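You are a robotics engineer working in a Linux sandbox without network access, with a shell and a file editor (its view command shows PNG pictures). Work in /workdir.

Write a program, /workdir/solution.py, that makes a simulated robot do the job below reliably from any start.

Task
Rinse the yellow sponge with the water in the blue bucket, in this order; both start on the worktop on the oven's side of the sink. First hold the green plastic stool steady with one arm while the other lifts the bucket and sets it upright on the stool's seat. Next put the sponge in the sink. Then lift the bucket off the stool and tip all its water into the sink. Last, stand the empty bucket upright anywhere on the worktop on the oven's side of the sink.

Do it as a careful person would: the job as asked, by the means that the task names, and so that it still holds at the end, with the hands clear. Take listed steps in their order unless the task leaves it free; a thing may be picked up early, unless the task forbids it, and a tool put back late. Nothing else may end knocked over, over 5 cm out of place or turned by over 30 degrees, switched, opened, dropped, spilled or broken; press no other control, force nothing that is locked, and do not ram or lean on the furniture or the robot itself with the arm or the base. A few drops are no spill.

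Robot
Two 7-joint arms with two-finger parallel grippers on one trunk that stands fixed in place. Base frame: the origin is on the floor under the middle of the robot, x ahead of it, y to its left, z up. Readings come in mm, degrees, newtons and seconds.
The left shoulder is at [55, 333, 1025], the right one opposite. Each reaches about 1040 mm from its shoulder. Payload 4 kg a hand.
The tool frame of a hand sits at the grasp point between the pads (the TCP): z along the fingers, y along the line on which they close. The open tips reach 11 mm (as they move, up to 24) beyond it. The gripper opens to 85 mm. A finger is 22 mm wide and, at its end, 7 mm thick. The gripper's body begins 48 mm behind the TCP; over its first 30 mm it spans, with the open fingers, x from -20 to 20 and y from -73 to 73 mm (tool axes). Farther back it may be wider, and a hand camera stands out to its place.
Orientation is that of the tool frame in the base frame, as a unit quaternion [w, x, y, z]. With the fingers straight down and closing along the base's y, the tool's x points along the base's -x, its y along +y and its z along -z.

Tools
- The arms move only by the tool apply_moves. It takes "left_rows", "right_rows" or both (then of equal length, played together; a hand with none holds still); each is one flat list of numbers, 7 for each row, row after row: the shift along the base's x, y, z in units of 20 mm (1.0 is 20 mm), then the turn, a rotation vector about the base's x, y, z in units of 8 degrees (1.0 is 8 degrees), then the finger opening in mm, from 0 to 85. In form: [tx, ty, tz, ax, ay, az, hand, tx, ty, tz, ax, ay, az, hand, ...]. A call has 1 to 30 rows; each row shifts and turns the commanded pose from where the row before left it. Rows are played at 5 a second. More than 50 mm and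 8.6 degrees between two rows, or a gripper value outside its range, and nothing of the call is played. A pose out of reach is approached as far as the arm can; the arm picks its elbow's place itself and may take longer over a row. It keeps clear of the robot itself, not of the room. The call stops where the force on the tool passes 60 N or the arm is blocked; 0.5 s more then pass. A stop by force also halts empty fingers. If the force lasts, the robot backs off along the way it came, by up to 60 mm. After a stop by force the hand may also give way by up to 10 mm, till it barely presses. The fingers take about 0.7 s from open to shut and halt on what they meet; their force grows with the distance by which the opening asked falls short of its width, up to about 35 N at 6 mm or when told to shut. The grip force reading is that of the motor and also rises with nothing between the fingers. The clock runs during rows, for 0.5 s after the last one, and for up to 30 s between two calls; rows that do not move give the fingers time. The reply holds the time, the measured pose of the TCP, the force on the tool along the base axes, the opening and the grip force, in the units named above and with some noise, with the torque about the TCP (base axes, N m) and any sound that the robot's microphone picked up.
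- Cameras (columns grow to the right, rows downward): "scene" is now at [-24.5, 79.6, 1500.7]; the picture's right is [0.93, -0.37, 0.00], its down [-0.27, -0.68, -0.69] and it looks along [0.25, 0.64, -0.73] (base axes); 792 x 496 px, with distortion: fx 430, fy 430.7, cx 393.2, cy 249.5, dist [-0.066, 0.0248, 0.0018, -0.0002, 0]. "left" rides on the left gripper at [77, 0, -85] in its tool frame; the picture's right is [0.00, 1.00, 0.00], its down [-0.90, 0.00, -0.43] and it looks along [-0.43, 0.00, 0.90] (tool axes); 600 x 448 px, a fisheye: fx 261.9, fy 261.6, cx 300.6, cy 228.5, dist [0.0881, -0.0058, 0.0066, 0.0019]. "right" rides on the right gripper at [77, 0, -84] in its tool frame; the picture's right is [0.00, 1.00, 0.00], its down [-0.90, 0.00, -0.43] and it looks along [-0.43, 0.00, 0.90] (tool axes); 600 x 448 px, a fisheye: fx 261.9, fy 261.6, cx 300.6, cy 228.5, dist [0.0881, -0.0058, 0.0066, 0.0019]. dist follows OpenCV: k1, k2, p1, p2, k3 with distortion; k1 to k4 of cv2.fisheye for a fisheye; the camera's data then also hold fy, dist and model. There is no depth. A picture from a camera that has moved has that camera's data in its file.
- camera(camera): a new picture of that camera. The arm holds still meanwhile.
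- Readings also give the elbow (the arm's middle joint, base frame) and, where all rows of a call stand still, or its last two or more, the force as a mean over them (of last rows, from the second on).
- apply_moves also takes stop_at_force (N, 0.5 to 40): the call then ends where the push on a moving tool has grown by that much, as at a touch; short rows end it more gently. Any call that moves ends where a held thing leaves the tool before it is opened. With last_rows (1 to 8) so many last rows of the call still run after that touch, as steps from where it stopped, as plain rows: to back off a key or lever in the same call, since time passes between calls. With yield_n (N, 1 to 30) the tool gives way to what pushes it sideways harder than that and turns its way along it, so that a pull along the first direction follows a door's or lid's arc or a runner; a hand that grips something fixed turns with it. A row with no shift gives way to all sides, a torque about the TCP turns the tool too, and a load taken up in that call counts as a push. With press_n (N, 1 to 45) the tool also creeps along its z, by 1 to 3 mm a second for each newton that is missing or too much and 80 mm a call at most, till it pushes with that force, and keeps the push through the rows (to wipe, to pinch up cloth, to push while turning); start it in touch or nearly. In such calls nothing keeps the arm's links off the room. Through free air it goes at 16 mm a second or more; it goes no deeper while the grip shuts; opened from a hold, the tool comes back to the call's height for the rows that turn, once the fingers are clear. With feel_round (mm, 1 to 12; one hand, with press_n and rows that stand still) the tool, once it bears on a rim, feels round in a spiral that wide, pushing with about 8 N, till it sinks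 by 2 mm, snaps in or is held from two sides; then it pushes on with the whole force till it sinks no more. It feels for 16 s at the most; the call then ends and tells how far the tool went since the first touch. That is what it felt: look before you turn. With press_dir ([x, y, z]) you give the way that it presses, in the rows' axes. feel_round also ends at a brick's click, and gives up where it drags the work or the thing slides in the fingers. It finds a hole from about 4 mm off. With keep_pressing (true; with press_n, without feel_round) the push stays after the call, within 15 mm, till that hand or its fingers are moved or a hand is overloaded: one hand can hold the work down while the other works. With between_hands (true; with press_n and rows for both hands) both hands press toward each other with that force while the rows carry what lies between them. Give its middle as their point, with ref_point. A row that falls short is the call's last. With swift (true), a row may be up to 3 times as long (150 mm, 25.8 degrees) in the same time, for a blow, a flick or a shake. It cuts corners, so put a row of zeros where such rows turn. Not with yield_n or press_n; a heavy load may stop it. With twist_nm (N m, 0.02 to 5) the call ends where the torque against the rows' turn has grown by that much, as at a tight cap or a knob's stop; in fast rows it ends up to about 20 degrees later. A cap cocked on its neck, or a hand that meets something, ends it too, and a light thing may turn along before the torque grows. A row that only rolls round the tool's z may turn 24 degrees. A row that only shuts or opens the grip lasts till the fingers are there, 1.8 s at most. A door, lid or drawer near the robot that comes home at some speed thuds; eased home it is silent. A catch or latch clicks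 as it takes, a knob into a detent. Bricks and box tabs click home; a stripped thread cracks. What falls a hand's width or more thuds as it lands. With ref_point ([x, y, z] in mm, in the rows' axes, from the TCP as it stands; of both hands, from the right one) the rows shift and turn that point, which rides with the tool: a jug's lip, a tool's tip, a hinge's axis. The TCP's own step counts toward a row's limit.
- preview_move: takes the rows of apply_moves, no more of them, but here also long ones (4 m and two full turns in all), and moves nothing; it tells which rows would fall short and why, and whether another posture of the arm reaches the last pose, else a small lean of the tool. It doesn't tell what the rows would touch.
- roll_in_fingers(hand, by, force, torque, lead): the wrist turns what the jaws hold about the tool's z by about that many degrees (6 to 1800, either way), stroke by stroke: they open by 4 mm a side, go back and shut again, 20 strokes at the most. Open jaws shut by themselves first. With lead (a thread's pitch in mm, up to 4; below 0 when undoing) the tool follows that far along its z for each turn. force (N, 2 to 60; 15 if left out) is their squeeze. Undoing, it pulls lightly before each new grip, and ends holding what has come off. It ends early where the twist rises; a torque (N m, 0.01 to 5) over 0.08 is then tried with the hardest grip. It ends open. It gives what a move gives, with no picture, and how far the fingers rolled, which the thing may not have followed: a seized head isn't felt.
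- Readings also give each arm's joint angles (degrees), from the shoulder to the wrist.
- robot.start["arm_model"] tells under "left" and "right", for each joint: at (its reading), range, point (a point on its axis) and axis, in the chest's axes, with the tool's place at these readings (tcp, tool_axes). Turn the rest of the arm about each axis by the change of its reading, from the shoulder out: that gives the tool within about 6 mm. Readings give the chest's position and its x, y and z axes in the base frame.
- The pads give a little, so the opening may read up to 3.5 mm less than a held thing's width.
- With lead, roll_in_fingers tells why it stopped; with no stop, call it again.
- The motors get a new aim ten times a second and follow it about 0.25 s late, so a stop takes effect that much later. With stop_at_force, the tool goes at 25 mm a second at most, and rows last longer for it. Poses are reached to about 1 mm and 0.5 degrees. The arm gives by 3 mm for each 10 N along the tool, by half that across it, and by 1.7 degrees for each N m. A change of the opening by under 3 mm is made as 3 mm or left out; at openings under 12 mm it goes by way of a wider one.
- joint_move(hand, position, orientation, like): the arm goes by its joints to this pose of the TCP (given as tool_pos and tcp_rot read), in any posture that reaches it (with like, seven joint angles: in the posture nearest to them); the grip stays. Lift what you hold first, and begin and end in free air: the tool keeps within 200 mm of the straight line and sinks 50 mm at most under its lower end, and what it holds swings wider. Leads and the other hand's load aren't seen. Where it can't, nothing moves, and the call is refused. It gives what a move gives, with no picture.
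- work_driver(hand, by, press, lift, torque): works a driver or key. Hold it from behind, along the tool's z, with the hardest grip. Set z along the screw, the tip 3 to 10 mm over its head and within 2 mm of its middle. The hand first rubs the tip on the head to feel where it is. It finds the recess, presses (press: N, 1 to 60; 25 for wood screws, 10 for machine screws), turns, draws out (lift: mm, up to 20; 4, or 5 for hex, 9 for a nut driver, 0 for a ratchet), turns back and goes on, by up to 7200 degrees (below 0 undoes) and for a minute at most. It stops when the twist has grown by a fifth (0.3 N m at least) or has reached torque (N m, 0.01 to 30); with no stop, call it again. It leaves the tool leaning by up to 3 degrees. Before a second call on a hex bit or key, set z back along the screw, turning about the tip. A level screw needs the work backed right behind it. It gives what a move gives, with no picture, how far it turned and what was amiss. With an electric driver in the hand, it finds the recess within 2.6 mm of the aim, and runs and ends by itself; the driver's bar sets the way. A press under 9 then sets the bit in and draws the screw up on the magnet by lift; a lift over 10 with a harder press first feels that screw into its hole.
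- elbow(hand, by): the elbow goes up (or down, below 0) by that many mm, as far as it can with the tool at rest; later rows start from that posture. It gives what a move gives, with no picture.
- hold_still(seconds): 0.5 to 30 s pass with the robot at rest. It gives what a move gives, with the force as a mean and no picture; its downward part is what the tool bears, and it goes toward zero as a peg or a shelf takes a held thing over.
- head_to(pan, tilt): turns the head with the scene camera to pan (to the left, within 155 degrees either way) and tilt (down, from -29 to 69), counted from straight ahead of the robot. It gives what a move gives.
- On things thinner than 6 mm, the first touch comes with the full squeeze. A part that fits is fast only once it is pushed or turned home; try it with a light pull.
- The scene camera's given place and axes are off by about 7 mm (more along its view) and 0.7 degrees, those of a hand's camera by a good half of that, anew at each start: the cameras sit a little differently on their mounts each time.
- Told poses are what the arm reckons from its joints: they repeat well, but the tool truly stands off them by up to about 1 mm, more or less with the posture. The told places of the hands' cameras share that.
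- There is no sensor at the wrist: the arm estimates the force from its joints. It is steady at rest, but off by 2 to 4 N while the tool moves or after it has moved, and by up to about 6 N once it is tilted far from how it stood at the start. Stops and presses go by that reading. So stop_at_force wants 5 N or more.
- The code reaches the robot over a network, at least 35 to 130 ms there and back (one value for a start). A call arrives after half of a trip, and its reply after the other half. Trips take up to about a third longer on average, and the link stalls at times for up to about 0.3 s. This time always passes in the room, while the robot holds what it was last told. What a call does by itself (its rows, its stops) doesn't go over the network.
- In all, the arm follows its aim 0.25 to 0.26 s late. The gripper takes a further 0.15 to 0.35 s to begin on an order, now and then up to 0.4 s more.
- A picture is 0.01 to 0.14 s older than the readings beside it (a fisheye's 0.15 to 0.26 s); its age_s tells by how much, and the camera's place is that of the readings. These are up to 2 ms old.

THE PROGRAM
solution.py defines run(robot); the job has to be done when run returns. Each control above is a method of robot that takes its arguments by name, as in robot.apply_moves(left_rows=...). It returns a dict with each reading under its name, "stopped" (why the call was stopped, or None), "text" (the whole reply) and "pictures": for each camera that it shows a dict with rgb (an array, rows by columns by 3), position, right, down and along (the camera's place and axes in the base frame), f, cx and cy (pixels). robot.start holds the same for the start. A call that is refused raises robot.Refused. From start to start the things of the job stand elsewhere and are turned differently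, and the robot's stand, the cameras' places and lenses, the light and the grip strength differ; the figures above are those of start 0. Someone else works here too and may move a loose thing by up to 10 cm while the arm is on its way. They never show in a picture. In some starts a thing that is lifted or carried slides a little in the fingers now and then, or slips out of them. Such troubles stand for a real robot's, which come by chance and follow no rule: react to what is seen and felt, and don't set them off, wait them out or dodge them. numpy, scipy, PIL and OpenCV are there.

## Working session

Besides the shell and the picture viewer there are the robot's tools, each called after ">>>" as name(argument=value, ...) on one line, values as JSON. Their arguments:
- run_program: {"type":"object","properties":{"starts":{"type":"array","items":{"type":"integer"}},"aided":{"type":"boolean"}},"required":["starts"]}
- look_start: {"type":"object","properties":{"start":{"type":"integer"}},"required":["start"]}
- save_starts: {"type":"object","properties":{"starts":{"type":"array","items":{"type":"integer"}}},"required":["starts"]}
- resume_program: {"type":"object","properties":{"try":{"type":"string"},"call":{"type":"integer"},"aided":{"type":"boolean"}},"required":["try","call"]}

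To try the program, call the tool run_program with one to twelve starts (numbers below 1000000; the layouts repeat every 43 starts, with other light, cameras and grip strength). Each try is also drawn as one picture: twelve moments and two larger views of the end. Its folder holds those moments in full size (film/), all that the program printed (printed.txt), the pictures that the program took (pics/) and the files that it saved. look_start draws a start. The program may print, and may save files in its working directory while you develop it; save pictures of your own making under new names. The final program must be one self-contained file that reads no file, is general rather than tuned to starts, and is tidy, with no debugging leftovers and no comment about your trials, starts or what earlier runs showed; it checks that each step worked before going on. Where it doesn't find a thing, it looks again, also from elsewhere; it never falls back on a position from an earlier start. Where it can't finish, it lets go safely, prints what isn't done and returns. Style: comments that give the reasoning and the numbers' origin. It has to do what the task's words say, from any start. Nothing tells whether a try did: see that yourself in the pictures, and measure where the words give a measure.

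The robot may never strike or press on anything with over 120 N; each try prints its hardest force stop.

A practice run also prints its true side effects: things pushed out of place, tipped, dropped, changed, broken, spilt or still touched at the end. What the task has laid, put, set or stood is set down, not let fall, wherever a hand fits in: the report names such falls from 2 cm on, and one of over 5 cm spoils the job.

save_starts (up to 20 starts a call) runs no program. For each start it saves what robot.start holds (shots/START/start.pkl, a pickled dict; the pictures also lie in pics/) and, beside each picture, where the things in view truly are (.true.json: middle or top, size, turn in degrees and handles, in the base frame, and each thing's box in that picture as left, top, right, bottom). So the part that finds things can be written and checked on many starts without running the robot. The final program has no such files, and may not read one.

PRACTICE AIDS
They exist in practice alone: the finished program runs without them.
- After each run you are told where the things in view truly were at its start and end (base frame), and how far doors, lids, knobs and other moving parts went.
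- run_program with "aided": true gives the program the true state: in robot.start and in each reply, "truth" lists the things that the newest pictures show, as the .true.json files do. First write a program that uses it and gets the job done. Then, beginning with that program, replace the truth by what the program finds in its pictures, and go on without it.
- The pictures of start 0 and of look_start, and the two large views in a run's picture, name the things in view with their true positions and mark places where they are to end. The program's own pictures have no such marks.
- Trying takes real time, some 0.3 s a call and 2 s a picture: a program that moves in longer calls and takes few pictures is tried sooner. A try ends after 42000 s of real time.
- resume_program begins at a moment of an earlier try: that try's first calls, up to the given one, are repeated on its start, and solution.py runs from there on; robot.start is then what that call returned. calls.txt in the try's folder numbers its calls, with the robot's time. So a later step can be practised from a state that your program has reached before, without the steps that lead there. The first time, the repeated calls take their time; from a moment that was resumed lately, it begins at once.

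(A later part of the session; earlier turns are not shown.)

```bash
cd /workdir
cut -c1-230 runs/023_start59/log.txt | tail -32; echo; cut -c1-230 runs/023_start63/log.txt | tail -24
```

```text
   #7 sight stool hand True [419, -202] y68 err [1, 2] 0 0.0 [h450 seen 1210 stray 0.00 firm 148]
  21.5 #7 measured stool [419, -202] y68 err [1, 2] 0 | b [413, 404, 1042] y-226 t0 st [418, -204] -112 sp [709, 513, 926]
   PLAN hold 2s ('right', 'leg', 36, 'ease 35', 'left sc 33 rooms [40, 40] scores [39, 39] grip 2')
   #14 recheck stool [419, -196] y68 err [1, 8] 0 [h450 seen 1134 stray 0.00 firm 126]
  49.2 #15  reach 2 14 free off [0, 1, 0] F [-2.1, 0.4, 0.2] w 85.1 q [-39, 119, -4, 50, -60, 50, -15] | b [413, 404, 1042] y-226 t0 st [418, -204] -112
  51.6 #16  grip 0 F [-2.3, -0.9, 0.6] w 52.9 q [-40, 119, -4, 50, -60, 50, -14] | b [413, 404, 1042] y-226 t0 st [417, -204] -111
  51.6 #16 == hold_stool | b [413, 404, 1042] y-226 t0 st [417, -204] -111
   #22 recheck bucket [414, 410] y135 err [1, 6] 1 [h265 seen 608 stray 0.00 firm 118]
  65.5 #23  reach 0  free off [0, 0, 0] F [0.9, 0.3, -2.0] w 60.5 q [-110, -16, -103, 68, -4, 93, -17] | b [413, 404, 1042] y-226 t0 st [416, -204] -111 sp [709, 513, 926]
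  69.5 #24  reach 1 14 free off [0, 0, 0] F [-0.1, 1.0, 0.5] w 60.5 q [-102, -15, -100, 86, -2, 77, -20] | b [413, 404, 1042] y-226 t0 st [415, -204] -111 sp [709, 513, 926]
  71.6 #25  grip 0 F [-1.3, 1.0, -1.3] w 13.7 q [-102, -15, -100, 86, -2, 77, -20] | b [415, 410, 1042] y-228 t0 st [415, -204] -111 sp [709, 513, 926]
  73.4 #26  reach 2  free off [1, 1, 0] F [-1.6, -0.5, -6.9] w 13.2 q [-97, 15, -112, 86, 18, 80, -35] | b [403, 448, 1064] y-230 t14 st [415, -204] -111 sp [709, 513, 926]
  75.2 #27  reach 3  free off [-1, -2, 0] F [2.7, -1.7, -0.9] w 13.2 q [-107, 32, -120, 84, 18, 83, -32] | b [388, 486, 1075] y-232 t29 st [415, -204] -110 sp [709, 513, 926]
  76.5 #28  reach 4  free off [1, 1, -3] F [-1.1, 0.6, -14.5] w 7.6 q [-102, 29, -117, 72, 16, 92, -31] | b [401, 458, 1111] y-233 t38 st [415, -204] -110 sp [709, 513, 926]
  77.7 #29  weight 12.5 F [-1.6, -0.5, -12.5] w 7.6 q [-102, 29, -117, 72, 16, 92, -31] | b [401, 457, 1112] y-233 t38 st [414, -204] -110 sp [709, 513, 926]
  77.7 #29 == lift_bucket | b [401, 457, 1112] y-233 t38 st [414, -204] -110 sp [709, 513, 926]
   carry route 6 stops, rooms min [113, 54, 42] ends [131, 54, 69] [169, 60, 71] 0s
  88.8 #34  NOT AT off [-8, 8, -35] 3.2 deg T [0.18, 0.39, 0.19] stopped None | clock: 88.8 F [-1.5, 0.0, -12.8] w 7.6 q [-136, -72, -157, 39, -49, 87, 63] | b [490, -200, 618] y14 t40 st [414, -205] -110 sp [709, 513, 926]
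   carry route 2 stops, rooms min [146, 25, 59] ends [146, 25, 59] [169, 60, 71] 0s
  89.6 #35  NOT AT off [-7, 7, -33] 3.1 deg T [0.14, 0.37, 0.25] stopped None | clock: 89.6 F [-1.4, 0.6, -12.8] w 7.6 q [-136, -72, -157, 39, -49, 88, 62] | b [491, -201, 621] y14 t39 st [413, -205] -110 sp [709, 513, 926]
   carry route 2 stops, rooms min [148, 27, 60] ends [148, 27, 60] [169, 60, 71] 0s
  90.4 #36  NOT AT off [-7, 7, -31] 2.7 deg T [0.01, 0.4, 0.11] stopped None | clock: 90.4 F [-0.5, 0.4, -12.3] w 7.6 q [-136, -71, -157, 39, -49, 87, 63] | b [492, -202, 622] y14 t39 st [413, -205] -110 sp [709, 513, 926]
   carry route 2 stops, rooms min [148, 29, 61] ends [148, 29, 61] [169, 60, 71] 0s
  91.1 #37  NOT AT off [-6, 6, -28] 2.5 deg T [0.24, 0.37, 0.1] stopped None | clock: 91.1 F [-1.4, -0.1, -12.3] w 7.6 q [-136, -71, -157, 40, -49, 87, 63] | b [493, -203, 626] y14 t39 st [413, -205] -110 sp [709, 513, 926]
   carry route 2 stops, rooms min [150, 31, 62] ends [150, 31, 62] [169, 60, 71] 0s
  91.9 #38  NOT AT off [-6, 5, -25] 2.3 deg T [-0.14, 0.54, 0.07] stopped None | clock: 91.9 F [0.3, 1.4, -13.4] w 7.6 q [-136, -71, -157, 40, -49, 87, 63] | b [494, -204, 629] y14 t39 st [413, -205] -110 sp [709, 513, 926]
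Hitch: no route leads to the bucket's place.
  93.1 #39  weight 13.1 F [-1.8, -0.1, -13.1] w 7.6 q [-136, -70, -157, 39, -49, 87, 63] | b [495, -206, 633] y15 t39 st [413, -205] -110 sp [709, 513, 926]
   carry route 6 stops, rooms min [148, 39, 41] ends [154, 39, 65] [180, 52, 41] 0s
      #40 joint_move STOPPED stopped (left hand): the arm was blocked; the commanded pose is now the measured one []
Letting go is not safe: the left arm was stopped on its way.
Not done: set the bucket on the held stool; put the sponge in the sink; tip the water into the sink and stand the bucket on the worktop; leave the stool where it stood.

  42.6 #15  reach 2 14 free off [1, 0, -1] F [-0.9, 0.0, 1.0] w 85.0 q [-69, 120, -6, 77, -102, 42, 25] | b [583, 385, 1042] y12 t0 st [467, -308] -65 sp [675, 682, 926]
  45.8 #16  grip 0 F [-0.5, 0.5, 1.9] w 51.5 q [-70, 121, -6, 77, -103, 43, 29] | b [583, 385, 1042] y12 t0 st [465, -304] -64 sp [675, 682, 926]
  45.8 #16 == hold_stool | b [583, 385, 1042] y12 t0 st [465, -304] -64 sp [675, 682, 926]
   #21 recheck bucket [578, 384] y14 err [-5, -1] 2 [h265 seen 717 stray 0.00 firm 133]
  57.7 #22  reach 0  free off [0, 0, 0] F [2.2, -0.7, 1.5] w 60.5 q [-80, 7, -96, 83, 8, 64, 10] | b [583, 385, 1042] y12 t0 st [462, -303] -63 sp [675, 682, 926]
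  61.7 #23  reach 1 14 free off [0, 0, -1] F [1.9, 0.1, 0.1] w 60.5 q [-76, 8, -90, 97, 10, 50, 10] | b [583, 385, 1042] y12 t0 st [461, -303] -63 sp [675, 682, 926]
  63.7 #24  grip 0 F [4.0, 1.7, 3.5] w 15.6 q [-76, 9, -90, 97, 10, 51, 10] | b [580, 384, 1042] y13 t0 st [461, -303] -63 sp [675, 682, 926]
  65.5 #25  reach 2  free off [0, -1, -3] F [0.5, -0.5, -2.1] w 10.1 q [-69, 22, -82, 80, 8, 66, 13] | b [597, 417, 1062] y13 t13 st [460, -302] -63 sp [675, 682, 926]
  67.4 #26  reach 3  free off [0, 2, 1] F [0.8, 2.0, 0.5] w 10.1 q [-60, 37, -76, 56, 7, 86, 14] | b [614, 457, 1076] y16 t29 st [460, -302] -63 sp [675, 682, 926]
  68.8 #27  reach 4  free off [0, 0, -1] F [0.4, 1.7, -10.3] w 8.6 q [-54, 38, -74, 43, 5, 95, 12] | b [601, 430, 1116] y23 t39 st [460, -302] -63 sp [675, 682, 926]
  70.0 #28  weight 10.5 F [2.1, 1.1, -10.5] w 8.6 q [-54, 37, -74, 43, 6, 95, 12] | b [601, 432, 1117] y22 t38 st [460, -302] -63 sp [675, 682, 926]
  70.0 #28 == lift_bucket | b [601, 432, 1117] y22 t38 st [460, -302] -63 sp [675, 682, 926]
   carry route 4 stops, rooms min [126, 49, 53] ends [126, 57, 69] [150, 62, 75] 0s
  76.2 #30  STRAYED want [45, 66, 14, 14, -53, 99, 46] F [-0.9, 2.1, -10.6] w 9.0 q [45, 78, 12, 8, -51, 102, 43] | b [436, -270, 725] y-52 t46 st [459, -302] -62 sp [675, 682, 926]
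  76.2 #30  NOT AT off [-99, 17, 72] 21.2 deg T [0.01, -0.19, 0.34] stopped None | clock: 76.2 F [-0.9, 2.1, -10.6] w 9.0 q [45, 78, 12, 8, -51, 102, 43] | b [436, -270, 725] y-52 t46 st [459, -302] -62 sp [675, 682, 926]
   carry route 2 stops, rooms min [150, 62, 23] ends [171, 124, 23] [150, 62, 75] 0s
      #31 joint_move STOPPED stopped (left hand): the arm was blocked; the commanded pose is now the measured one []
      #32 joint_move STOPPED stopped (left hand): the arm was blocked; the commanded pose is now the measured one []
Hitch: the left arm was stopped on its way.
  79.4 #33  weight 9.3 F [-3.1, 1.9, -9.3] w 9.0 q [44, 89, 9, 5, -48, 102, 42] | b [402, -230, 612] y-47 t52 st [458, -302] -62 sp [675, 682, 926]
   carry route 5 stops, rooms min [152, 20, -25] ends [152, 20, -25] [180, 57, 75] 0s
      #34 joint_move STOPPED stopped (left hand): the arm was blocked; the commanded pose is now the measured one []
Letting go is not safe: the left arm was stopped on its way.
Not done: set the bucket on the held stool; put the sponge in the sink; tip the water into the sink and stand the bucket on the worktop; leave the stool where it stood.
```

```bash
cd /workdir && cut -c1-200 runs/023_start53/log.txt | grep -v "weight" | sed -n '1,14p'; echo ...; cut -c1-200 runs/023_start53/log.txt | grep -n "kitchen"; cut -c1-200 runs/023_start53/log.txt | tail -22
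```

```text
   #0 sight bucket hand True [498, 384] y0 910.0 [h265 seen 715 stray 0.00 firm 119] [h265 seen 225 stray 0.00 firm 67]
   #0 sight stool hand True [483, -89] y57 0.0 [h450 seen 872 stray 0.00 firm 187] [h450 seen 806 stray 0.00 firm 139] [h450 seen 808 stray 0.00 firm 164]
   kitchen [896, 219] 315.7 None
   bucket [498, 384] y0 stool [483, -89] y57
   #3 sight bucket hand True [488, 384] y0 err [-6, -1] -134 910.0 [h265 seen 748 stray 0.00 firm 240]
   kitchen [897, 221] 314.6 ('err', [2, -6])
   heading 135 lead 7.0
  11.8 #3 measured bucket [488, 384] y135 err [-6, -1] 1 | b [494, 385, 1042] y-226 t0 st [479, -85] 148 sp [812, 600, 926]
   #7 sight stool hand True [482, -89] y57 err [3, -4] 0 0.0 [h450 seen 1147 stray 0.00 firm 136]
  17.6 #7 measured stool [482, -89] y57 err [3, -4] 0 | b [494, 385, 1042] y-226 t0 st [479, -85] 148 sp [812, 600, 926]
   PLAN hold 35s ('right', 'leg', 34, 'ease 25', 'left sc 4 rooms [40, 32] scores [25, 30] grip 11')
   #13 recheck stool [476, -87] y57 err [-3, -2] 0 [h450 seen 1163 stray 0.00 firm 114]
  68.6 #14  reach 2 14 free off [0, 0, 0] F [-1.4, 0.1, -3.3] w 85.1 q [-29, 120, -9, 63, -93, 39, 4] | b [494, 385, 1042] y-226 t0 st [479, -85] 148
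  70.9 #15  grip 0 F [-1.3, 0.2, -1.6] w 51.1 q [-30, 120, -10, 63, -95, 38, 9] | b [494, 385, 1042] y-226 t0 st [477, -87] 149
...
3:   kitchen [896, 219] 315.7 None
6:   kitchen [897, 221] 314.6 ('err', [2, -6])
41:   kitchen [885, 234] 314.6 ('err', [-10, 7])
53:   kitchen [890, 228] 314.7 ('err', [-5, 1])
115:   kitchen [891, 226] 314.7 ('err', [-4, -1])
      REFUSED joint_move it found no way there; nothing moved
 359.9 #137  weight 9.0 F [0.4, 1.2, -9.0] w 17.6 q [33, 67, 7, 23, 91, 100, 7] | b [733, 326, 1056] y-110 t69 st [473, -91] 150 sp [757, 267, 756]
 362.0 #138  weight 8.9 F [0.4, 1.1, -8.9] w 17.6 q [33, 67, 7, 23, 91, 100, 7] | b [733, 326, 1056] y-110 t69 st [473, -91] 150 sp [757, 267, 756]
 373.4 #144  weight -4.8 F [0.0, 2.8, 4.8] w 6.5 q [-19, 1, -7, 85, 27, 48, -2] | b [631, 530, 1078] y-125 t42 st [473, -91] 150 sp [757, 267, 756]
 374.6 #145  weight -5.0 F [-0.2, 2.7, 5.0] w 6.5 q [-19, 1, -7, 85, 27, 48, -2] | b [631, 530, 1078] y-125 t42 st [473, -91] 150 sp [757, 267, 756]
 374.6 #145 == pour | b [631, 530, 1078] y-125 t42 st [473, -91] 150 sp [757, 267, 756]
   carry route 2 stops, rooms min [191, 40, 63] ends [195, 40, 63] [191, 55, 75] 0s
 377.6 #147  weight 13.3 F [-1.9, 1.9, -13.3] w 4.9 q [-14, 0, -12, 82, 26, 55, -4] | b [584, 447, 1079] y-132 t40 st [473, -91] 150 sp [757, 267, 756]
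 378.8 #148  reach 3 7 TOUCH off [-1, 1, 42] F [-0.9, 2.6, -6.7] w 5.2 q [-13, 0, -12, 82, 26, 55, -4] | b [582, 460, 1077] y-130 t45 st [473, -91] 150 sp [757, 267, 756]
      #149 apply_moves STOPPED stopped in row 8 (left hand): the held thing left the tool; the commanded pose is now the measured one ['stopped in row 8 (left hand): the held thing left the tool; the 
 383.9 #149  reach 2 18 TOUCH off [0, 1, 72] F [-0.4, 1.7, 0.0] w 0.0 q [-28, 3, 4, 77, -13, 56, 29] | b [585, 591, 1048] y-163 t3 st [473, -91] 150 sp [757, 267, 756]
 385.6 #150  reach 2 18 free off [1, -1, 81] F [-1.8, 1.2, 1.1] w 0.0 q [-28, 3, 4, 75, -12, 58, 28] | b [515, 657, 1051] y-119 t5 st [473, -91] 150 sp [757, 267, 756]
 391.8 #151  reach 1 18 free off [0, 0, 41] F [-3.3, 2.5, 2.8] w 0.0 q [-45, 14, 9, 81, -42, 60, 54] | b [515, 658, 1051] y-119 t5 st [473, -91] 150 sp [757, 267, 756]
 394.5 #152  reach 1 14 free off [-1, 0, -9] F [-2.1, 1.9, 1.4] w 0.0 q [-46, 14, 7, 89, -46, 53, 62] | b [515, 658, 1051] y-119 t5 st [473, -91] 150 sp [757, 267, 756]
 398.4 #154  reach 0  free off [0, 0, -1] F [-1.6, 1.6, -0.1] w 60.8 q [-45, 14, 10, 72, -40, 67, 49] | b [515, 658, 1051] y-119 t5 st [473, -91] 150 sp [757, 267, 756]
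 400.0 #155 == set_bucket_down | b [515, 658, 1051] y-119 t5 st [473, -91] 150 sp [757, 267, 756]
   #158 sight bucket hand True [517, 660] y98 err [2, 2] -142 910.0 [h265 seen 818 stray 0.00 firm 224]
   #164 sight bucket hand True [522, 654] y98 err [7, -4] -142 910.0 [h265 seen 681 stray 0.00 firm 231]
   kitchen [891, 226] 314.7 ('err', [-4, -1])
   heading 239 lead 7.1
 419.1 #164 measured bucket [522, 654] y239 err [7, -4] -1 | b [515, 658, 1051] y-119 t5 st [473, -91] 150 sp [757, 267, 756]
Done.
```

```bash
cd /workdir && cut -c1-200 runs/023_start53/log.txt | sed -n '15,36p;70,102p'; echo; cut -c1-200 runs/023_start57/log.txt | grep -n "PLAN pour\|Hitch"
```

```text
  70.9 #15 == hold_stool | b [494, 385, 1042] y-226 t0 st [477, -87] 149
   #22 recheck bucket [494, 388] y135 err [0, 3] 1 [h265 seen 551 stray 0.04 firm 108]
  86.2 #23  reach 0  free off [0, -1, 0] F [0.2, 0.3, -0.7] w 60.5 q [134, -56, 101, 20, 7, 112, 62] | b [494, 385, 1042] y-226 t0 st [477, -87] 149 sp [812, 600, 926]
  90.1 #24  reach 1 14 free off [0, 0, 0] F [-1.7, -0.2, 1.6] w 60.5 q [120, -57, 101, 49, 4, 93, 67] | b [494, 385, 1042] y-226 t0 st [477, -87] 149 sp [812, 600, 926]
  91.8 #25  grip 0 F [-1.1, -0.7, 7.4] w 12.8 q [120, -57, 101, 49, 4, 93, 66] | b [495, 388, 1042] y-227 t0 st [477, -87] 149 sp [812, 600, 926]
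  93.6 #26  reach 2  free off [0, 0, -4] F [-2.0, 1.4, -6.0] w 12.8 q [101, -48, 89, 72, 0, 77, 75] | b [456, 371, 1062] y-226 t12 st [477, -87] 149 sp [812, 600, 926]
  95.4 #27  reach 3  free off [-1, 0, -1] F [-1.7, 2.2, -6.4] w 12.8 q [78, -44, 71, 91, -3, 65, 83] | b [412, 353, 1074] y-223 t26 st [477, -87] 149 sp [812, 600, 926]
  96.9 #28  reach 4  free off [2, 1, 2] F [2.5, 1.0, -15.1] w 10.8 q [80, -40, 69, 82, -4, 72, 80] | b [475, 357, 1116] y-217 t45 st [477, -87] 149 sp [812, 600, 926]
  98.0 #29  weight 14.2 F [-1.2, 0.8, -14.2] w 10.4 q [80, -40, 70, 81, -4, 73, 79] | b [465, 354, 1116] y-218 t43 st [477, -87] 149 sp [812, 600, 926]
  98.0 #29 == lift_bucket | b [465, 354, 1116] y-218 t43 st [477, -87] 149 sp [812, 600, 926]
   carry route 6 stops, rooms min [61, 56, 45] ends [61, 56, 73] [80, 56, 75] 0s
 112.8 #35  weight 12.1 F [-2.4, 2.6, -12.1] w 10.8 q [52, 66, -41, 86, 102, 85, -109] | b [474, -196, 646] y-162 t43 st [476, -87] 149 sp [812, 600, 926]
 115.2 #36  reach 3 7 TOUCH off [1, 0, 7] F [-0.6, 0.9, -8.3] w 10.8 q [54, 70, -38, 85, 104, 85, -114] | b [481, -200, 617] y-161 t43 st [476, -87] 149 sp [812, 600, 926]
 120.6 #37  reach 2 18 free off [-1, 0, 15] F [-0.3, 0.9, -8.5] w 10.4 q [37, 64, -39, 114, 121, 78, -140] | b [494, -136, 614] y-166 t25 st [476, -88] 149 sp [812, 600, 926]
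 122.6 #38  reach 1 18 TOUCH off [-18, -79, 74] F [-1.6, 1.8, -4.9] w 10.4 q [32, 65, -39, 119, 128, 78, -146] | b [496, -125, 611] y-167 t21 st [476, -88] 149 sp [812, 600, 926]
 127.3 #39  reach 1 18 free off [2, 1, 19] F [1.2, 6.2, 7.2] w 10.4 q [15, 76, -38, 128, 153, 84, -159] | b [508, -90, 592] y-165 t6 st [476, -90] 150 sp [812, 600, 926]
 128.7 #40  reach 1 14 TOUCH off [0, -1, 14] F [-1.3, 1.3, -4.3] w 10.4 q [16, 77, -38, 128, 153, 85, -159] | b [496, -92, 585] y-166 t2 st [475, -89] 150 sp [812, 600, 926]
 129.9 #41  reach 1 14 TOUCH off [2, 1, 12] F [1.0, 1.6, -4.4] w 10.4 q [15, 77, -38, 128, 154, 84, -158] | b [493, -89, 583] y-166 t0 st [475, -89] 150 sp [812, 600, 926]
 134.7 #43  reach 0  free off [0, 0, -1] F [-2.1, -0.5, -1.3] w 60.8 q [12, 66, -42, 134, 149, 82, -157] | b [493, -89, 582] y-166 t0 st [474, -90] 150 sp [812, 600, 926]
 136.3 #44 == set_bucket_down | b [493, -89, 582] y-166 t0 st [474, -90] 150 sp [812, 600, 926]
 140.2 #46  reach 0  free off [0, -1, 0] F [0.2, 1.0, -3.4] w 85.1 q [-39, 109, -5, 80, -92, 41, 13] | b [493, -89, 582] y-166 t0 st [473, -91] 150 sp [812, 600, 926]
   #51 sight bucket hand True [496, -92] y77 err [3, -3] -116 450.0 [h265 seen 691 stray 0.00 firm 215]
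   #101 sight bucket hand True [496, -91] y195 err [3, -2] 1 450.0 [h265 seen 760 stray 0.00 firm 156]
   heading 195 lead 7.4
 273.7 #101 measured bucket [496, -91] y195 err [3, -2] 1 | b [493, -89, 582] y-166 t0 sp [757, 267, 756]
   PLAN pour 17s left sc 11 rooms [20, 35, 40] scores [18, 30, 39] grip 7
 304.4 #106  STRAYED want [19, 50, -17, 125, 163, 42, -169] F [-2.9, 1.1, -0.4] w 59.9 q [9, 54, -32, 125, 154, 46, -153] | b [493, -89, 582] y-166 t0 sp [757, 267, 756]
   #108 recheck bucket [492, -85] y195 err [-1, 4] 1 [h265 seen 572 stray 0.00 firm 92]
 306.4 #109  reach 0  free off [0, 0, 0] F [-1.0, -0.4, -0.1] w 59.9 q [8, 55, -33, 126, 155, 47, -153] | b [493, -89, 582] y-166 t0 st [473, -91] 150 sp [757, 267, 756]
 310.3 #110  reach 1 14 free off [0, 1, -1] F [-1.1, 1.8, -0.8] w 59.9 q [6, 72, -36, 123, 160, 59, -148] | b [493, -89, 582] y-166 t0 st [473, -91] 150 sp [757, 267, 756]
 312.3 #111  grip 0 F [-0.4, -0.5, 3.3] w 10.8 q [6, 72, -37, 122, 160, 59, -148] | b [493, -85, 583] y-166 t0 st [474, -90] 150 sp [757, 267, 756]
 314.1 #112  reach 2  free off [1, 3, -2] F [0.5, 1.9, -1.5] w 10.8 q [27, 63, -36, 116, 130, 62, -135] | b [474, -131, 595] y-170 t7 st [473, -91] 150 sp [757, 267, 756]
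 316.0 #113  reach 3  free off [3, 0, 8] F [2.4, 6.4, 11.7] w 10.8 q [44, 62, -35, 100, 104, 70, -112] | b [460, -169, 612] y-169 t22 st [473, -91] 150 sp [757, 267, 756]
 317.2 #114  reach 4  free off [-1, 2, -11] F [1.3, 3.9, -11.6] w 8.5 q [44, 57, -36, 100, 99, 70, -106] | b [504, -88, 624] y-158 t52 st [473, -91] 150 sp [757, 267, 756]
 318.4 #115  weight 11.5 F [-1.8, 0.4, -11.5] w 7.9 q [44, 57, -37, 100, 99, 70, -106] | b [496, -117, 623] y-163 t45 st [473, -91] 150 sp [757, 267, 756]
 318.4 #115 == lift_bucket | b [496, -117, 623] y-163 t45 st [473, -91] 150 sp [757, 267, 756]
   carry route 5 stops, rooms min [91, 31, 65] ends [156, 49, 68] [201, 31, 75] 0s
 329.8 #120  weight -4.8 F [-0.2, 0.8, 4.8] w 8.5 q [-24, 2, -11, 85, 24, 48, -1] | b [605, 523, 1077] y-129 t41 st [473, -91] 150 sp [757, 267, 756]
 333.3 #122  weight 12.3 F [1.0, 0.7, -12.3] w 8.8 q [3, 12, -4, 78, 54, 61, -20] | b [640, 499, 1076] y-125 t48 st [473, -91] 150 sp [757, 267, 756]
 336.0 #124  weight 11.4 F [0.8, 1.5, -11.4] w 9.5 q [13, 26, -1, 67, 68, 73, -20] | b [687, 497, 1081] y-120 t57 st [473, -91] 150 sp [757, 267, 756]
 338.1 #125  weight 9.9 F [2.2, 1.6, -9.9] w 9.5 q [13, 26, -1, 67, 68, 73, -20] | b [688, 495, 1081] y-120 t57 st [473, -91] 150 sp [757, 267, 756]
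 340.1 #126  weight 11.4 F [0.5, 1.8, -11.4] w 9.5 q [13, 26, -1, 67, 67, 73, -20] | b [687, 495, 1080] y-120 t56 st [473, -91] 150 sp [757, 267, 756]
 342.7 #128  weight 12.5 F [0.8, 1.7, -12.5] w 11.2 q [19, 33, -1, 66, 78, 82, -21] | b [680, 492, 1083] y-110 t66 st [473, -91] 150 sp [757, 267, 756]
 344.8 #129  weight 10.5 F [-1.2, 2.2, -10.5] w 11.2 q [19, 33, -1, 66, 78, 82, -21] | b [680, 491, 1083] y-111 t66 st [473, -91] 150 sp [757, 267, 756]
 346.8 #130  weight 11.1 F [0.1, 2.9, -11.1] w 11.2 q [19, 33, -1, 66, 78, 82, -21] | b [680, 491, 1083] y-111 t66 st [473, -91] 150 sp [757, 267, 756]
 349.3 #132  weight 12.5 F [-1.1, 1.6, -12.5] w 16.4 q [26, 45, 0, 58, 86, 93, -16] | b [698, 415, 1062] y-116 t62 st [473, -91] 150 sp [757, 267, 756]
 351.4 #133  weight 12.1 F [-0.6, 2.7, -12.1] w 16.4 q [26, 45, 0, 58, 86, 93, -16] | b [698, 415, 1062] y-116 t62 st [473, -91] 150 sp [757, 267, 756]
 353.4 #134  weight 11.6 F [-0.6, 2.3, -11.6] w 16.4 q [26, 45, 0, 58, 86, 93, -16] | b [698, 415, 1062] y-116 t62 st [473, -91] 150 sp [757, 267, 756]
 355.5 #135  weight 12.2 F [-0.5, 2.6, -12.2] w 16.4 q [26, 45, 0, 58, 86, 93, -16] | b [698, 415, 1062] y-116 t62 st [473, -91] 150 sp [757, 267, 756]
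      REFUSED joint_move it found no way there; nothing moved
 359.9 #137  weight 9.0 F [0.4, 1.2, -9.0] w 17.6 q [33, 67, 7, 23, 91, 100, 7] | b [733, 326, 1056] y-110 t69 st [473, -91] 150 sp [757, 267, 756]
 362.0 #138  weight 8.9 F [0.4, 1.1, -8.9] w 17.6 q [33, 67, 7, 23, 91, 100, 7] | b [733, 326, 1056] y-110 t69 st [473, -91] 150 sp [757, 267, 756]
 373.4 #144  weight -4.8 F [0.0, 2.8, 4.8] w 6.5 q [-19, 1, -7, 85, 27, 48, -2] | b [631, 530, 1078] y-125 t42 st [473, -91] 150 sp [757, 267, 756]
 374.6 #145  weight -5.0 F [-0.2, 2.7, 5.0] w 6.5 q [-19, 1, -7, 85, 27, 48, -2] | b [631, 530, 1078] y-125 t42 st [473, -91] 150 sp [757, 267, 756]
 374.6 #145 == pour | b [631, 530, 1078] y-125 t42 st [473, -91] 150 sp [757, 267, 756]

45:   PLAN pour 11s left sc 24 rooms [40, 40, 40] scores [38, 34, 39] grip 4
75:   PLAN pour 10s left sc 24 rooms [40, 40, 40] scores [38, 34, 39] grip 4
116:Hitch: the left arm was stopped on its way.
124:   PLAN pour 11s left sc 23 rooms [40, 40, 40] scores [38, 31, 39] grip 4
126:Hitch: the bucket does not show where it was.
131:   PLAN pour 12s left sc 22 rooms [40, 38, 40] scores [39, 31, 40] grip 4
136:Hitch: the jaws are not on the bucket's wall.
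146:Hitch: the bucket was not found.
151:   PLAN pour 12s left sc 24 rooms [40, 40, 40] scores [39, 34, 39] grip 4
156:Hitch: the jaws are not on the bucket's wall.
```

```bash
cd /workdir && cut -c1-260 runs/023_start59/calls.txt | sed -n '28,42p'; cut -c1-260 runs/023_start63/calls.txt | sed -n '28,36p'
```

```text
28 76.5 s apply_moves
29 77.7 s hold_still
30 82.4 s joint_move
31 83.8 s joint_move
32 85.5 s joint_move
33 87.2 s joint_move
34 88.8 s joint_move
35 89.6 s joint_move
36 90.4 s joint_move
37 91.1 s joint_move
38 91.9 s joint_move
39 93.1 s hold_still
40 95.0 s joint_move
41 96.5 s joint_move
28 70.0 s hold_still
29 73.3 s joint_move
30 76.2 s joint_move
31 76.9 s joint_move
32 78.2 s joint_move
33 79.4 s hold_still
34 81.3 s joint_move
35 82.4 s joint_move
```

```bash
cd /workdir && cut -c1-210 runs/023_start57/log.txt | sed -n '75,123p'
```

```text
   PLAN pour 10s left sc 24 rooms [40, 40, 40] scores [38, 34, 39] grip 4
   #117 recheck bucket [464, 97] y59 err [-8, -3] 0 [h265 seen 571 stray 0.00 firm 101]
 289.8 #118  reach 0  free off [0, 0, 0] F [-0.7, -0.9, -0.6] w 60.5 q [23, 59, -54, 127, 115, 64, -122] | b [472, 100, 582] y60 t0 st [479, 109] 128 sp [650, 723, 756]
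 293.8 #119  reach 1 14 free off [1, 1, -1] F [-2.4, -0.8, -0.9] w 60.5 q [24, 72, -47, 126, 129, 69, -130] | b [472, 100, 582] y60 t0 st [479, 109] 128 sp [650, 723, 756]
 295.7 #120  grip 0 F [1.5, 0.6, 2.9] w 8.5 q [25, 72, -47, 126, 128, 69, -129] | b [466, 96, 583] y61 t0 st [479, 109] 128 sp [650, 723, 756]
 297.5 #121  reach 2  free off [-2, -1, -3] F [-1.8, 1.4, -6.0] w 9.2 q [-2, 66, -53, 134, 142, 51, -127] | b [485, 126, 603] y60 t13 st [479, 109] 128 sp [650, 723, 756]
 299.2 #122  reach 3  free off [0, 1, 0] F [0.0, 2.6, -8.6] w 9.2 q [-29, 63, -54, 128, 148, 18, -118] | b [509, 163, 616] y59 t29 st [479, 109] 128 sp [650, 723, 756]
 300.7 #123  reach 4  free off [-1, -1, 1] F [0.9, 0.4, -15.3] w 8.0 q [-30, 53, -55, 128, 144, 9, -120] | b [493, 142, 659] y61 t37 st [479, 109] 128 sp [650, 723, 756]
 301.9 #124  weight 12.7 F [-0.1, -1.0, -12.7] w 8.0 q [-30, 52, -55, 128, 143, 9, -120] | b [493, 142, 661] y61 t37 st [479, 109] 128 sp [650, 723, 756]
 301.9 #124 == lift_bucket | b [493, 142, 661] y61 t37 st [479, 109] 128 sp [650, 723, 756]
   carry route 5 stops, rooms min [136, 62, 37] ends [136, 62, 70] [183, 75, 75] 0s
      REFUSED joint_move it found no way there; nothing moved
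 307.0 #125  STRAYED want [-30, 32, -55, 103, 21, 22, -26] F [-1.0, -2.7, -14.1] w 8.0 q [3, 21, -7, 104, 138, -26, -152] | b [623, 188, 836] y84 t35 st [479, 109] 128 sp [650, 723, 756]
 307.0 #125  NOT AT off [57, -216, -264] 21.2 deg T [-0.73, -0.36, 0.01] stopped None | clock: 307.0 F [-1.0, -2.7, -14.1] w 8.0 q [3, 21, -7, 104, 138, -26, -152] | b [623, 188, 836] y84 t35 st [479, 109] 128 
   carry route 5 stops, rooms min [65, 75, 39] ends [182, 94, 71] [183, 75, 75] 0s
      REFUSED joint_move it found no way there; nothing moved
 312.6 #126  STRAYED want [12, 51, -36, 99, 102, 11, -111] F [-1.4, 0.3, -15.4] w 8.5 q [21, 46, -20, 99, 117, 0, -133] | b [577, -60, 665] y71 t38 st [479, 109] 128 sp [650, 723, 756]
 312.6 #126  NOT AT off [13, -456, -431] 32.8 deg T [-0.44, 0.55, 0.03] stopped None | clock: 312.6 F [-1.4, 0.3, -15.4] w 8.5 q [21, 46, -20, 99, 117, 0, -133] | b [577, -60, 665] y71 t38 st [479, 109] 128 sp 
   carry route 4 stops, rooms min [66, 75, 28] ends [66, 80, 67] [183, 75, 75] 0s
      REFUSED joint_move it found no way there; nothing moved
 319.0 #127  STRAYED want [-10, 33, -33, 82, 3, 32, -15] F [0.2, -0.8, -14.6] w 8.5 q [26, 30, 26, 84, 130, -42, -157] | b [703, 166, 865] y87 t37 st [479, 109] 128 sp [650, 723, 756]
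 319.0 #127  NOT AT off [149, -233, -231] 17.2 deg T [-0.33, -0.31, 0.23] stopped None | clock: 319.0 F [0.2, -0.8, -14.6] w 8.5 q [26, 30, 26, 84, 130, -42, -157] | b [703, 166, 865] y87 t37 st [479, 109] 128 
   carry route 6 stops, rooms min [118, 71, 37] ends [190, 110, 70] [183, 75, 75] 0s
      REFUSED joint_move it found no way there; nothing moved
 325.0 #128  STRAYED want [45, 37, 19, 109, 75, -16, -111] F [0.1, -0.9, -16.3] w 8.5 q [36, 36, 6, 108, 71, -9, -104] | b [572, 2, 708] y82 t38 st [479, 109] 128 sp [650, 723, 756]
 325.0 #128  NOT AT off [15, -394, -387] 21.1 deg T [-0.76, -0.36, -0.03] stopped None | clock: 325.0 F [0.1, -0.9, -16.3] w 8.5 q [36, 36, 6, 108, 71, -9, -104] | b [572, 2, 708] y82 t38 st [479, 109] 128 sp [
   carry route 5 stops, rooms min [119, 71, 48] ends [119, 115, 73] [183, 75, 75] 0s
 338.4 #133  weight 14.5 F [0.8, 1.2, -14.5] w 8.0 q [-49, 4, -34, 76, -22, 68, 0] | b [557, 392, 1093] y-258 t39 st [479, 109] 128 sp [650, 723, 756]
 341.6 #135  weight 14.4 F [-1.4, -0.9, -14.4] w 8.5 q [-39, 19, -7, 63, -44, 78, 10] | b [629, 453, 1095] y-259 t49 st [479, 109] 128 sp [650, 723, 756]
 344.2 #137  weight 14.7 F [-0.4, -1.1, -14.7] w 10.0 q [-43, 37, -4, 45, -59, 85, 6] | b [709, 486, 1094] y-257 t61 st [479, 109] 128 sp [650, 723, 756]
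 346.3 #138  weight 14.9 F [-1.0, -1.1, -14.9] w 10.0 q [-43, 36, -4, 45, -59, 84, 7] | b [709, 487, 1094] y-257 t60 st [479, 109] 128 sp [650, 723, 756]
 348.8 #140  weight 16.4 F [0.6, 0.1, -16.4] w 13.2 q [-48, 41, -4, 50, -71, 86, 10] | b [708, 500, 1088] y-256 t68 st [479, 109] 128 sp [650, 723, 756]
 350.9 #141  weight 15.6 F [0.3, -0.8, -15.6] w 13.2 q [-48, 41, -4, 49, -71, 87, 9] | b [709, 500, 1090] y-256 t68 st [479, 109] 128 sp [650, 723, 756]
 352.9 #142  weight 16.3 F [-0.9, -0.6, -16.3] w 13.2 q [-48, 41, -4, 49, -71, 87, 9] | b [709, 500, 1091] y-256 t68 st [479, 109] 128 sp [650, 723, 756]
 355.4 #144  weight 14.8 F [-2.1, -0.7, -14.8] w 21.5 q [-53, 50, -1, 47, -83, 94, 10] | b [692, 570, 1062] y-255 t65 st [479, 109] 128 sp [650, 723, 756]
 357.4 #145  weight 13.9 F [0.0, -0.6, -13.9] w 21.5 q [-53, 50, -1, 47, -84, 94, 10] | b [693, 569, 1065] y-255 t65 st [479, 109] 128 sp [650, 723, 756]
 359.5 #146  weight 14.7 F [-0.5, -0.5, -14.7] w 21.5 q [-53, 50, -1, 47, -84, 94, 10] | b [694, 569, 1066] y-255 t65 st [479, 109] 128 sp [650, 723, 756]
      REFUSED joint_move it found no way there; nothing moved
 364.0 #148  weight 15.7 F [-0.1, -0.1, -15.7] w 26.8 q [-61, 67, -7, 25, -92, 99, -4] | b [669, 676, 1059] y-253 t66 st [479, 109] 128 sp [650, 723, 756]
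 366.1 #149  weight 15.7 F [-0.2, 0.0, -15.7] w 26.8 q [-61, 67, -7, 25, -92, 99, -4] | b [669, 676, 1059] y-253 t66 st [479, 109] 128 sp [650, 723, 756]
      #154 joint_move STOPPED stopped (left hand): the held thing left the tool; the commanded pose is now the measured one ['heard: thud', 'stopped (left hand): the held thing left the tool; the commanded pose
Hitch: the left arm was stopped on its way.
 377.3 #156  weight 1.7 F [-2.8, 0.3, -1.7] w 0.0 q [-45, 10, -23, 71, -30, 72, 4] | b [440, 25, 568] y62 t83 st [479, 109] 128 sp [650, 723, 756]
 379.3 #157 == let_go | b [439, 26, 568] y62 t83 st [479, 109] 128 sp [650, 723, 756]
   #160 sight bucket hand False None 450.0 [h265 seen 141 stray 0.00 firm 42]
   #163 sight bucket head True [394, 23] y-78 err [-45, -3] -140 450.0 [h265 seen 275 stray 0.00 firm 54]
   #166 sight bucket hand True [429, 19] y-78 err [-10, -7] -140 450.0 [h265 seen 266 stray 0.00 firm 26]
   heading 0 lead 0.0
 390.4 #166 measured bucket [429, 19] y0 err [-10, -7] -62 | b [439, 26, 568] y62 t83 st [479, 109] 128
```

```bash
cd /workdir && ls runs/023_start53/film runs/023_start53/pics | head -60; for s in 91 43 54 60 62 65 75 49; do echo == $s; grep -h "PLAN hold\|PLAN pour\|STRAYED\|NOT AT\|STOPPED\|Hitch" runs/023_start$s/log.txt | cut -c1-190; done
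```

```text
runs/023_start53/film:
00_0s.png
01_53s.png
02_76s.png
03_95s.png
04_115s.png
05_138s.png
06_164s.png
07_209s.png
08_247s.png
09_310s.png
10_366s.png
11_419s.png

runs/023_start53/pics:
000_left.json
000_left.png
000_right.json
000_right.png
000_scene.json
000_scene.png
004_left.json
004_left.png
009_right.json
009_right.png
017_left.json
017_left.png
029_left.json
029_left.png
067_right.json
067_right.png
070_scene.json
070_scene.png
076_left.json
076_left.png
083_left.json
083_left.png
096_left.json
096_left.png
100_left.json
100_left.png
106_left.json
106_left.png
109_left.json
109_left.png
122_left.json
122_left.png
125_right.json
125_right.png
133_left.json
133_left.png
189_left.json
189_left.png
196_left.json
196_left.png
== 91
   PLAN hold 3s []
   PLAN hold 10s ('right', 'press', 38, 'ease 22', 'left sc 15 rooms [40, 32] scores [33, 22] grip 7')
   PLAN hold 13s ('right', 'press', 31, 'ease 26', 'left sc 22 rooms [40, 40] scores [36, 31] grip 7')
   PLAN pour 4s left sc 27 rooms [40, 40, 40] scores [40, 37, 39] grip 3
   PLAN pour 14s left sc 24 rooms [31, 40, 40] scores [30, 36, 39] grip 3
 483.3 #186  STRAYED want [39, -38, -15, 78, 0, 9, -24] F [-2.0, -3.2, 0.1] w 85.1 q [83, -30, -20, 78, 94, 38, -85] | b [440, 668, 1042] y-85 t0 st [-21, 620] 99 sp [508, 300, 756]
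 483.3 #186  NOT AT off [292, -359, 1406] 174.6 deg T [-0.09, 0.43, 0.06] stopped None | clock: 483.3 F [-2.0, -3.2, 0.1] w 85.1 q [83, -30, -20, 78, 94, 38, -85] | b [440, 668, 1042] y-85 t
 547.6 #203  STRAYED want [37, -62, 24, 93, -53, 25, 56] F [-0.5, -3.6, 0.3] w 85.1 q [-24, -25, 55, 93, -118, 97, 61] | b [440, 668, 1042] y-85 t0 st [115, 624] 97 sp [508, 300, 756]
 547.6 #203  NOT AT off [77, -169, 1072] 123.9 deg T [-0.24, 0.14, 0.08] stopped None | clock: 547.6 F [-0.5, -3.6, 0.3] w 85.1 q [-24, -25, 55, 93, -118, 97, 61] | b [440, 668, 1042] y-85 t
== 43
   PLAN hold 3s ('right', 'leg', 37, 'ease 36', 'left sc 33 rooms [40, 40] scores [39, 39] grip 2')
   PLAN pour 6s left sc 26 rooms [40, 40, 40] scores [39, 37, 38] grip 4
   PLAN pour 5s left sc 26 rooms [40, 40, 40] scores [39, 33, 39] grip 2
== 54
   PLAN hold 2s ('right', 'leg', 36, 'ease 34', 'left sc 35 rooms [40, 40] scores [40, 40] grip 3')
   PLAN pour 11s left sc 11 rooms [40, 30, 40] scores [27, 21, 38] grip 6
   PLAN pour 8s left sc 17 rooms [40, 37, 40] scores [28, 30, 40] grip 6
== 60
   PLAN hold 2s ('right', 'leg', 32, 'ease 31', 'left sc 34 rooms [40, 40] scores [39, 39] grip 3')
   PLAN pour 6s left sc 25 rooms [40, 40, 40] scores [39, 32, 39] grip 5
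   PLAN pour 11s left sc 22 rooms [36, 40, 40] scores [35, 31, 38] grip 4
== 62
   PLAN hold 2s ('right', 'leg', 37, 'ease 35', 'left sc 32 rooms [40, 40] scores [39, 39] grip 2')
   PLAN pour 5s left sc 24 rooms [40, 38, 40] scores [39, 30, 37] grip 2
   PLAN pour 14s left sc 25 rooms [40, 40, 40] scores [39, 34, 38] grip 4
== 65
   PLAN hold 2s ('right', 'leg', 37, 'ease 35', 'left sc 32 rooms [40, 40] scores [39, 38] grip 2')
   PLAN pour 8s left sc 25 rooms [40, 40, 40] scores [39, 35, 39] grip 4
   PLAN pour 13s left sc 24 rooms [40, 40, 40] scores [39, 33, 38] grip 4
== 75
Hitch: the stool was not found.
   PLAN hold 5s ('right', 'leg', 32, 'ease 24', 'left sc 20 rooms [40, 40] scores [39, 25] grip 5')
   PLAN pour 8s left sc 26 rooms [40, 40, 40] scores [39, 33, 39] grip 5
   PLAN pour 9s left sc 25 rooms [39, 40, 40] scores [37, 33, 39] grip 5
== 49
   PLAN hold 3s ('right', 'leg', 37, 'ease 36', 'left sc 33 rooms [40, 40] scores [37, 40] grip 3')
   PLAN pour 11s left sc 23 rooms [40, 37, 40] scores [39, 31, 39] grip 7
   PLAN pour 11s left sc 21 rooms [40, 34, 40] scores [39, 27, 40] grip 5
```

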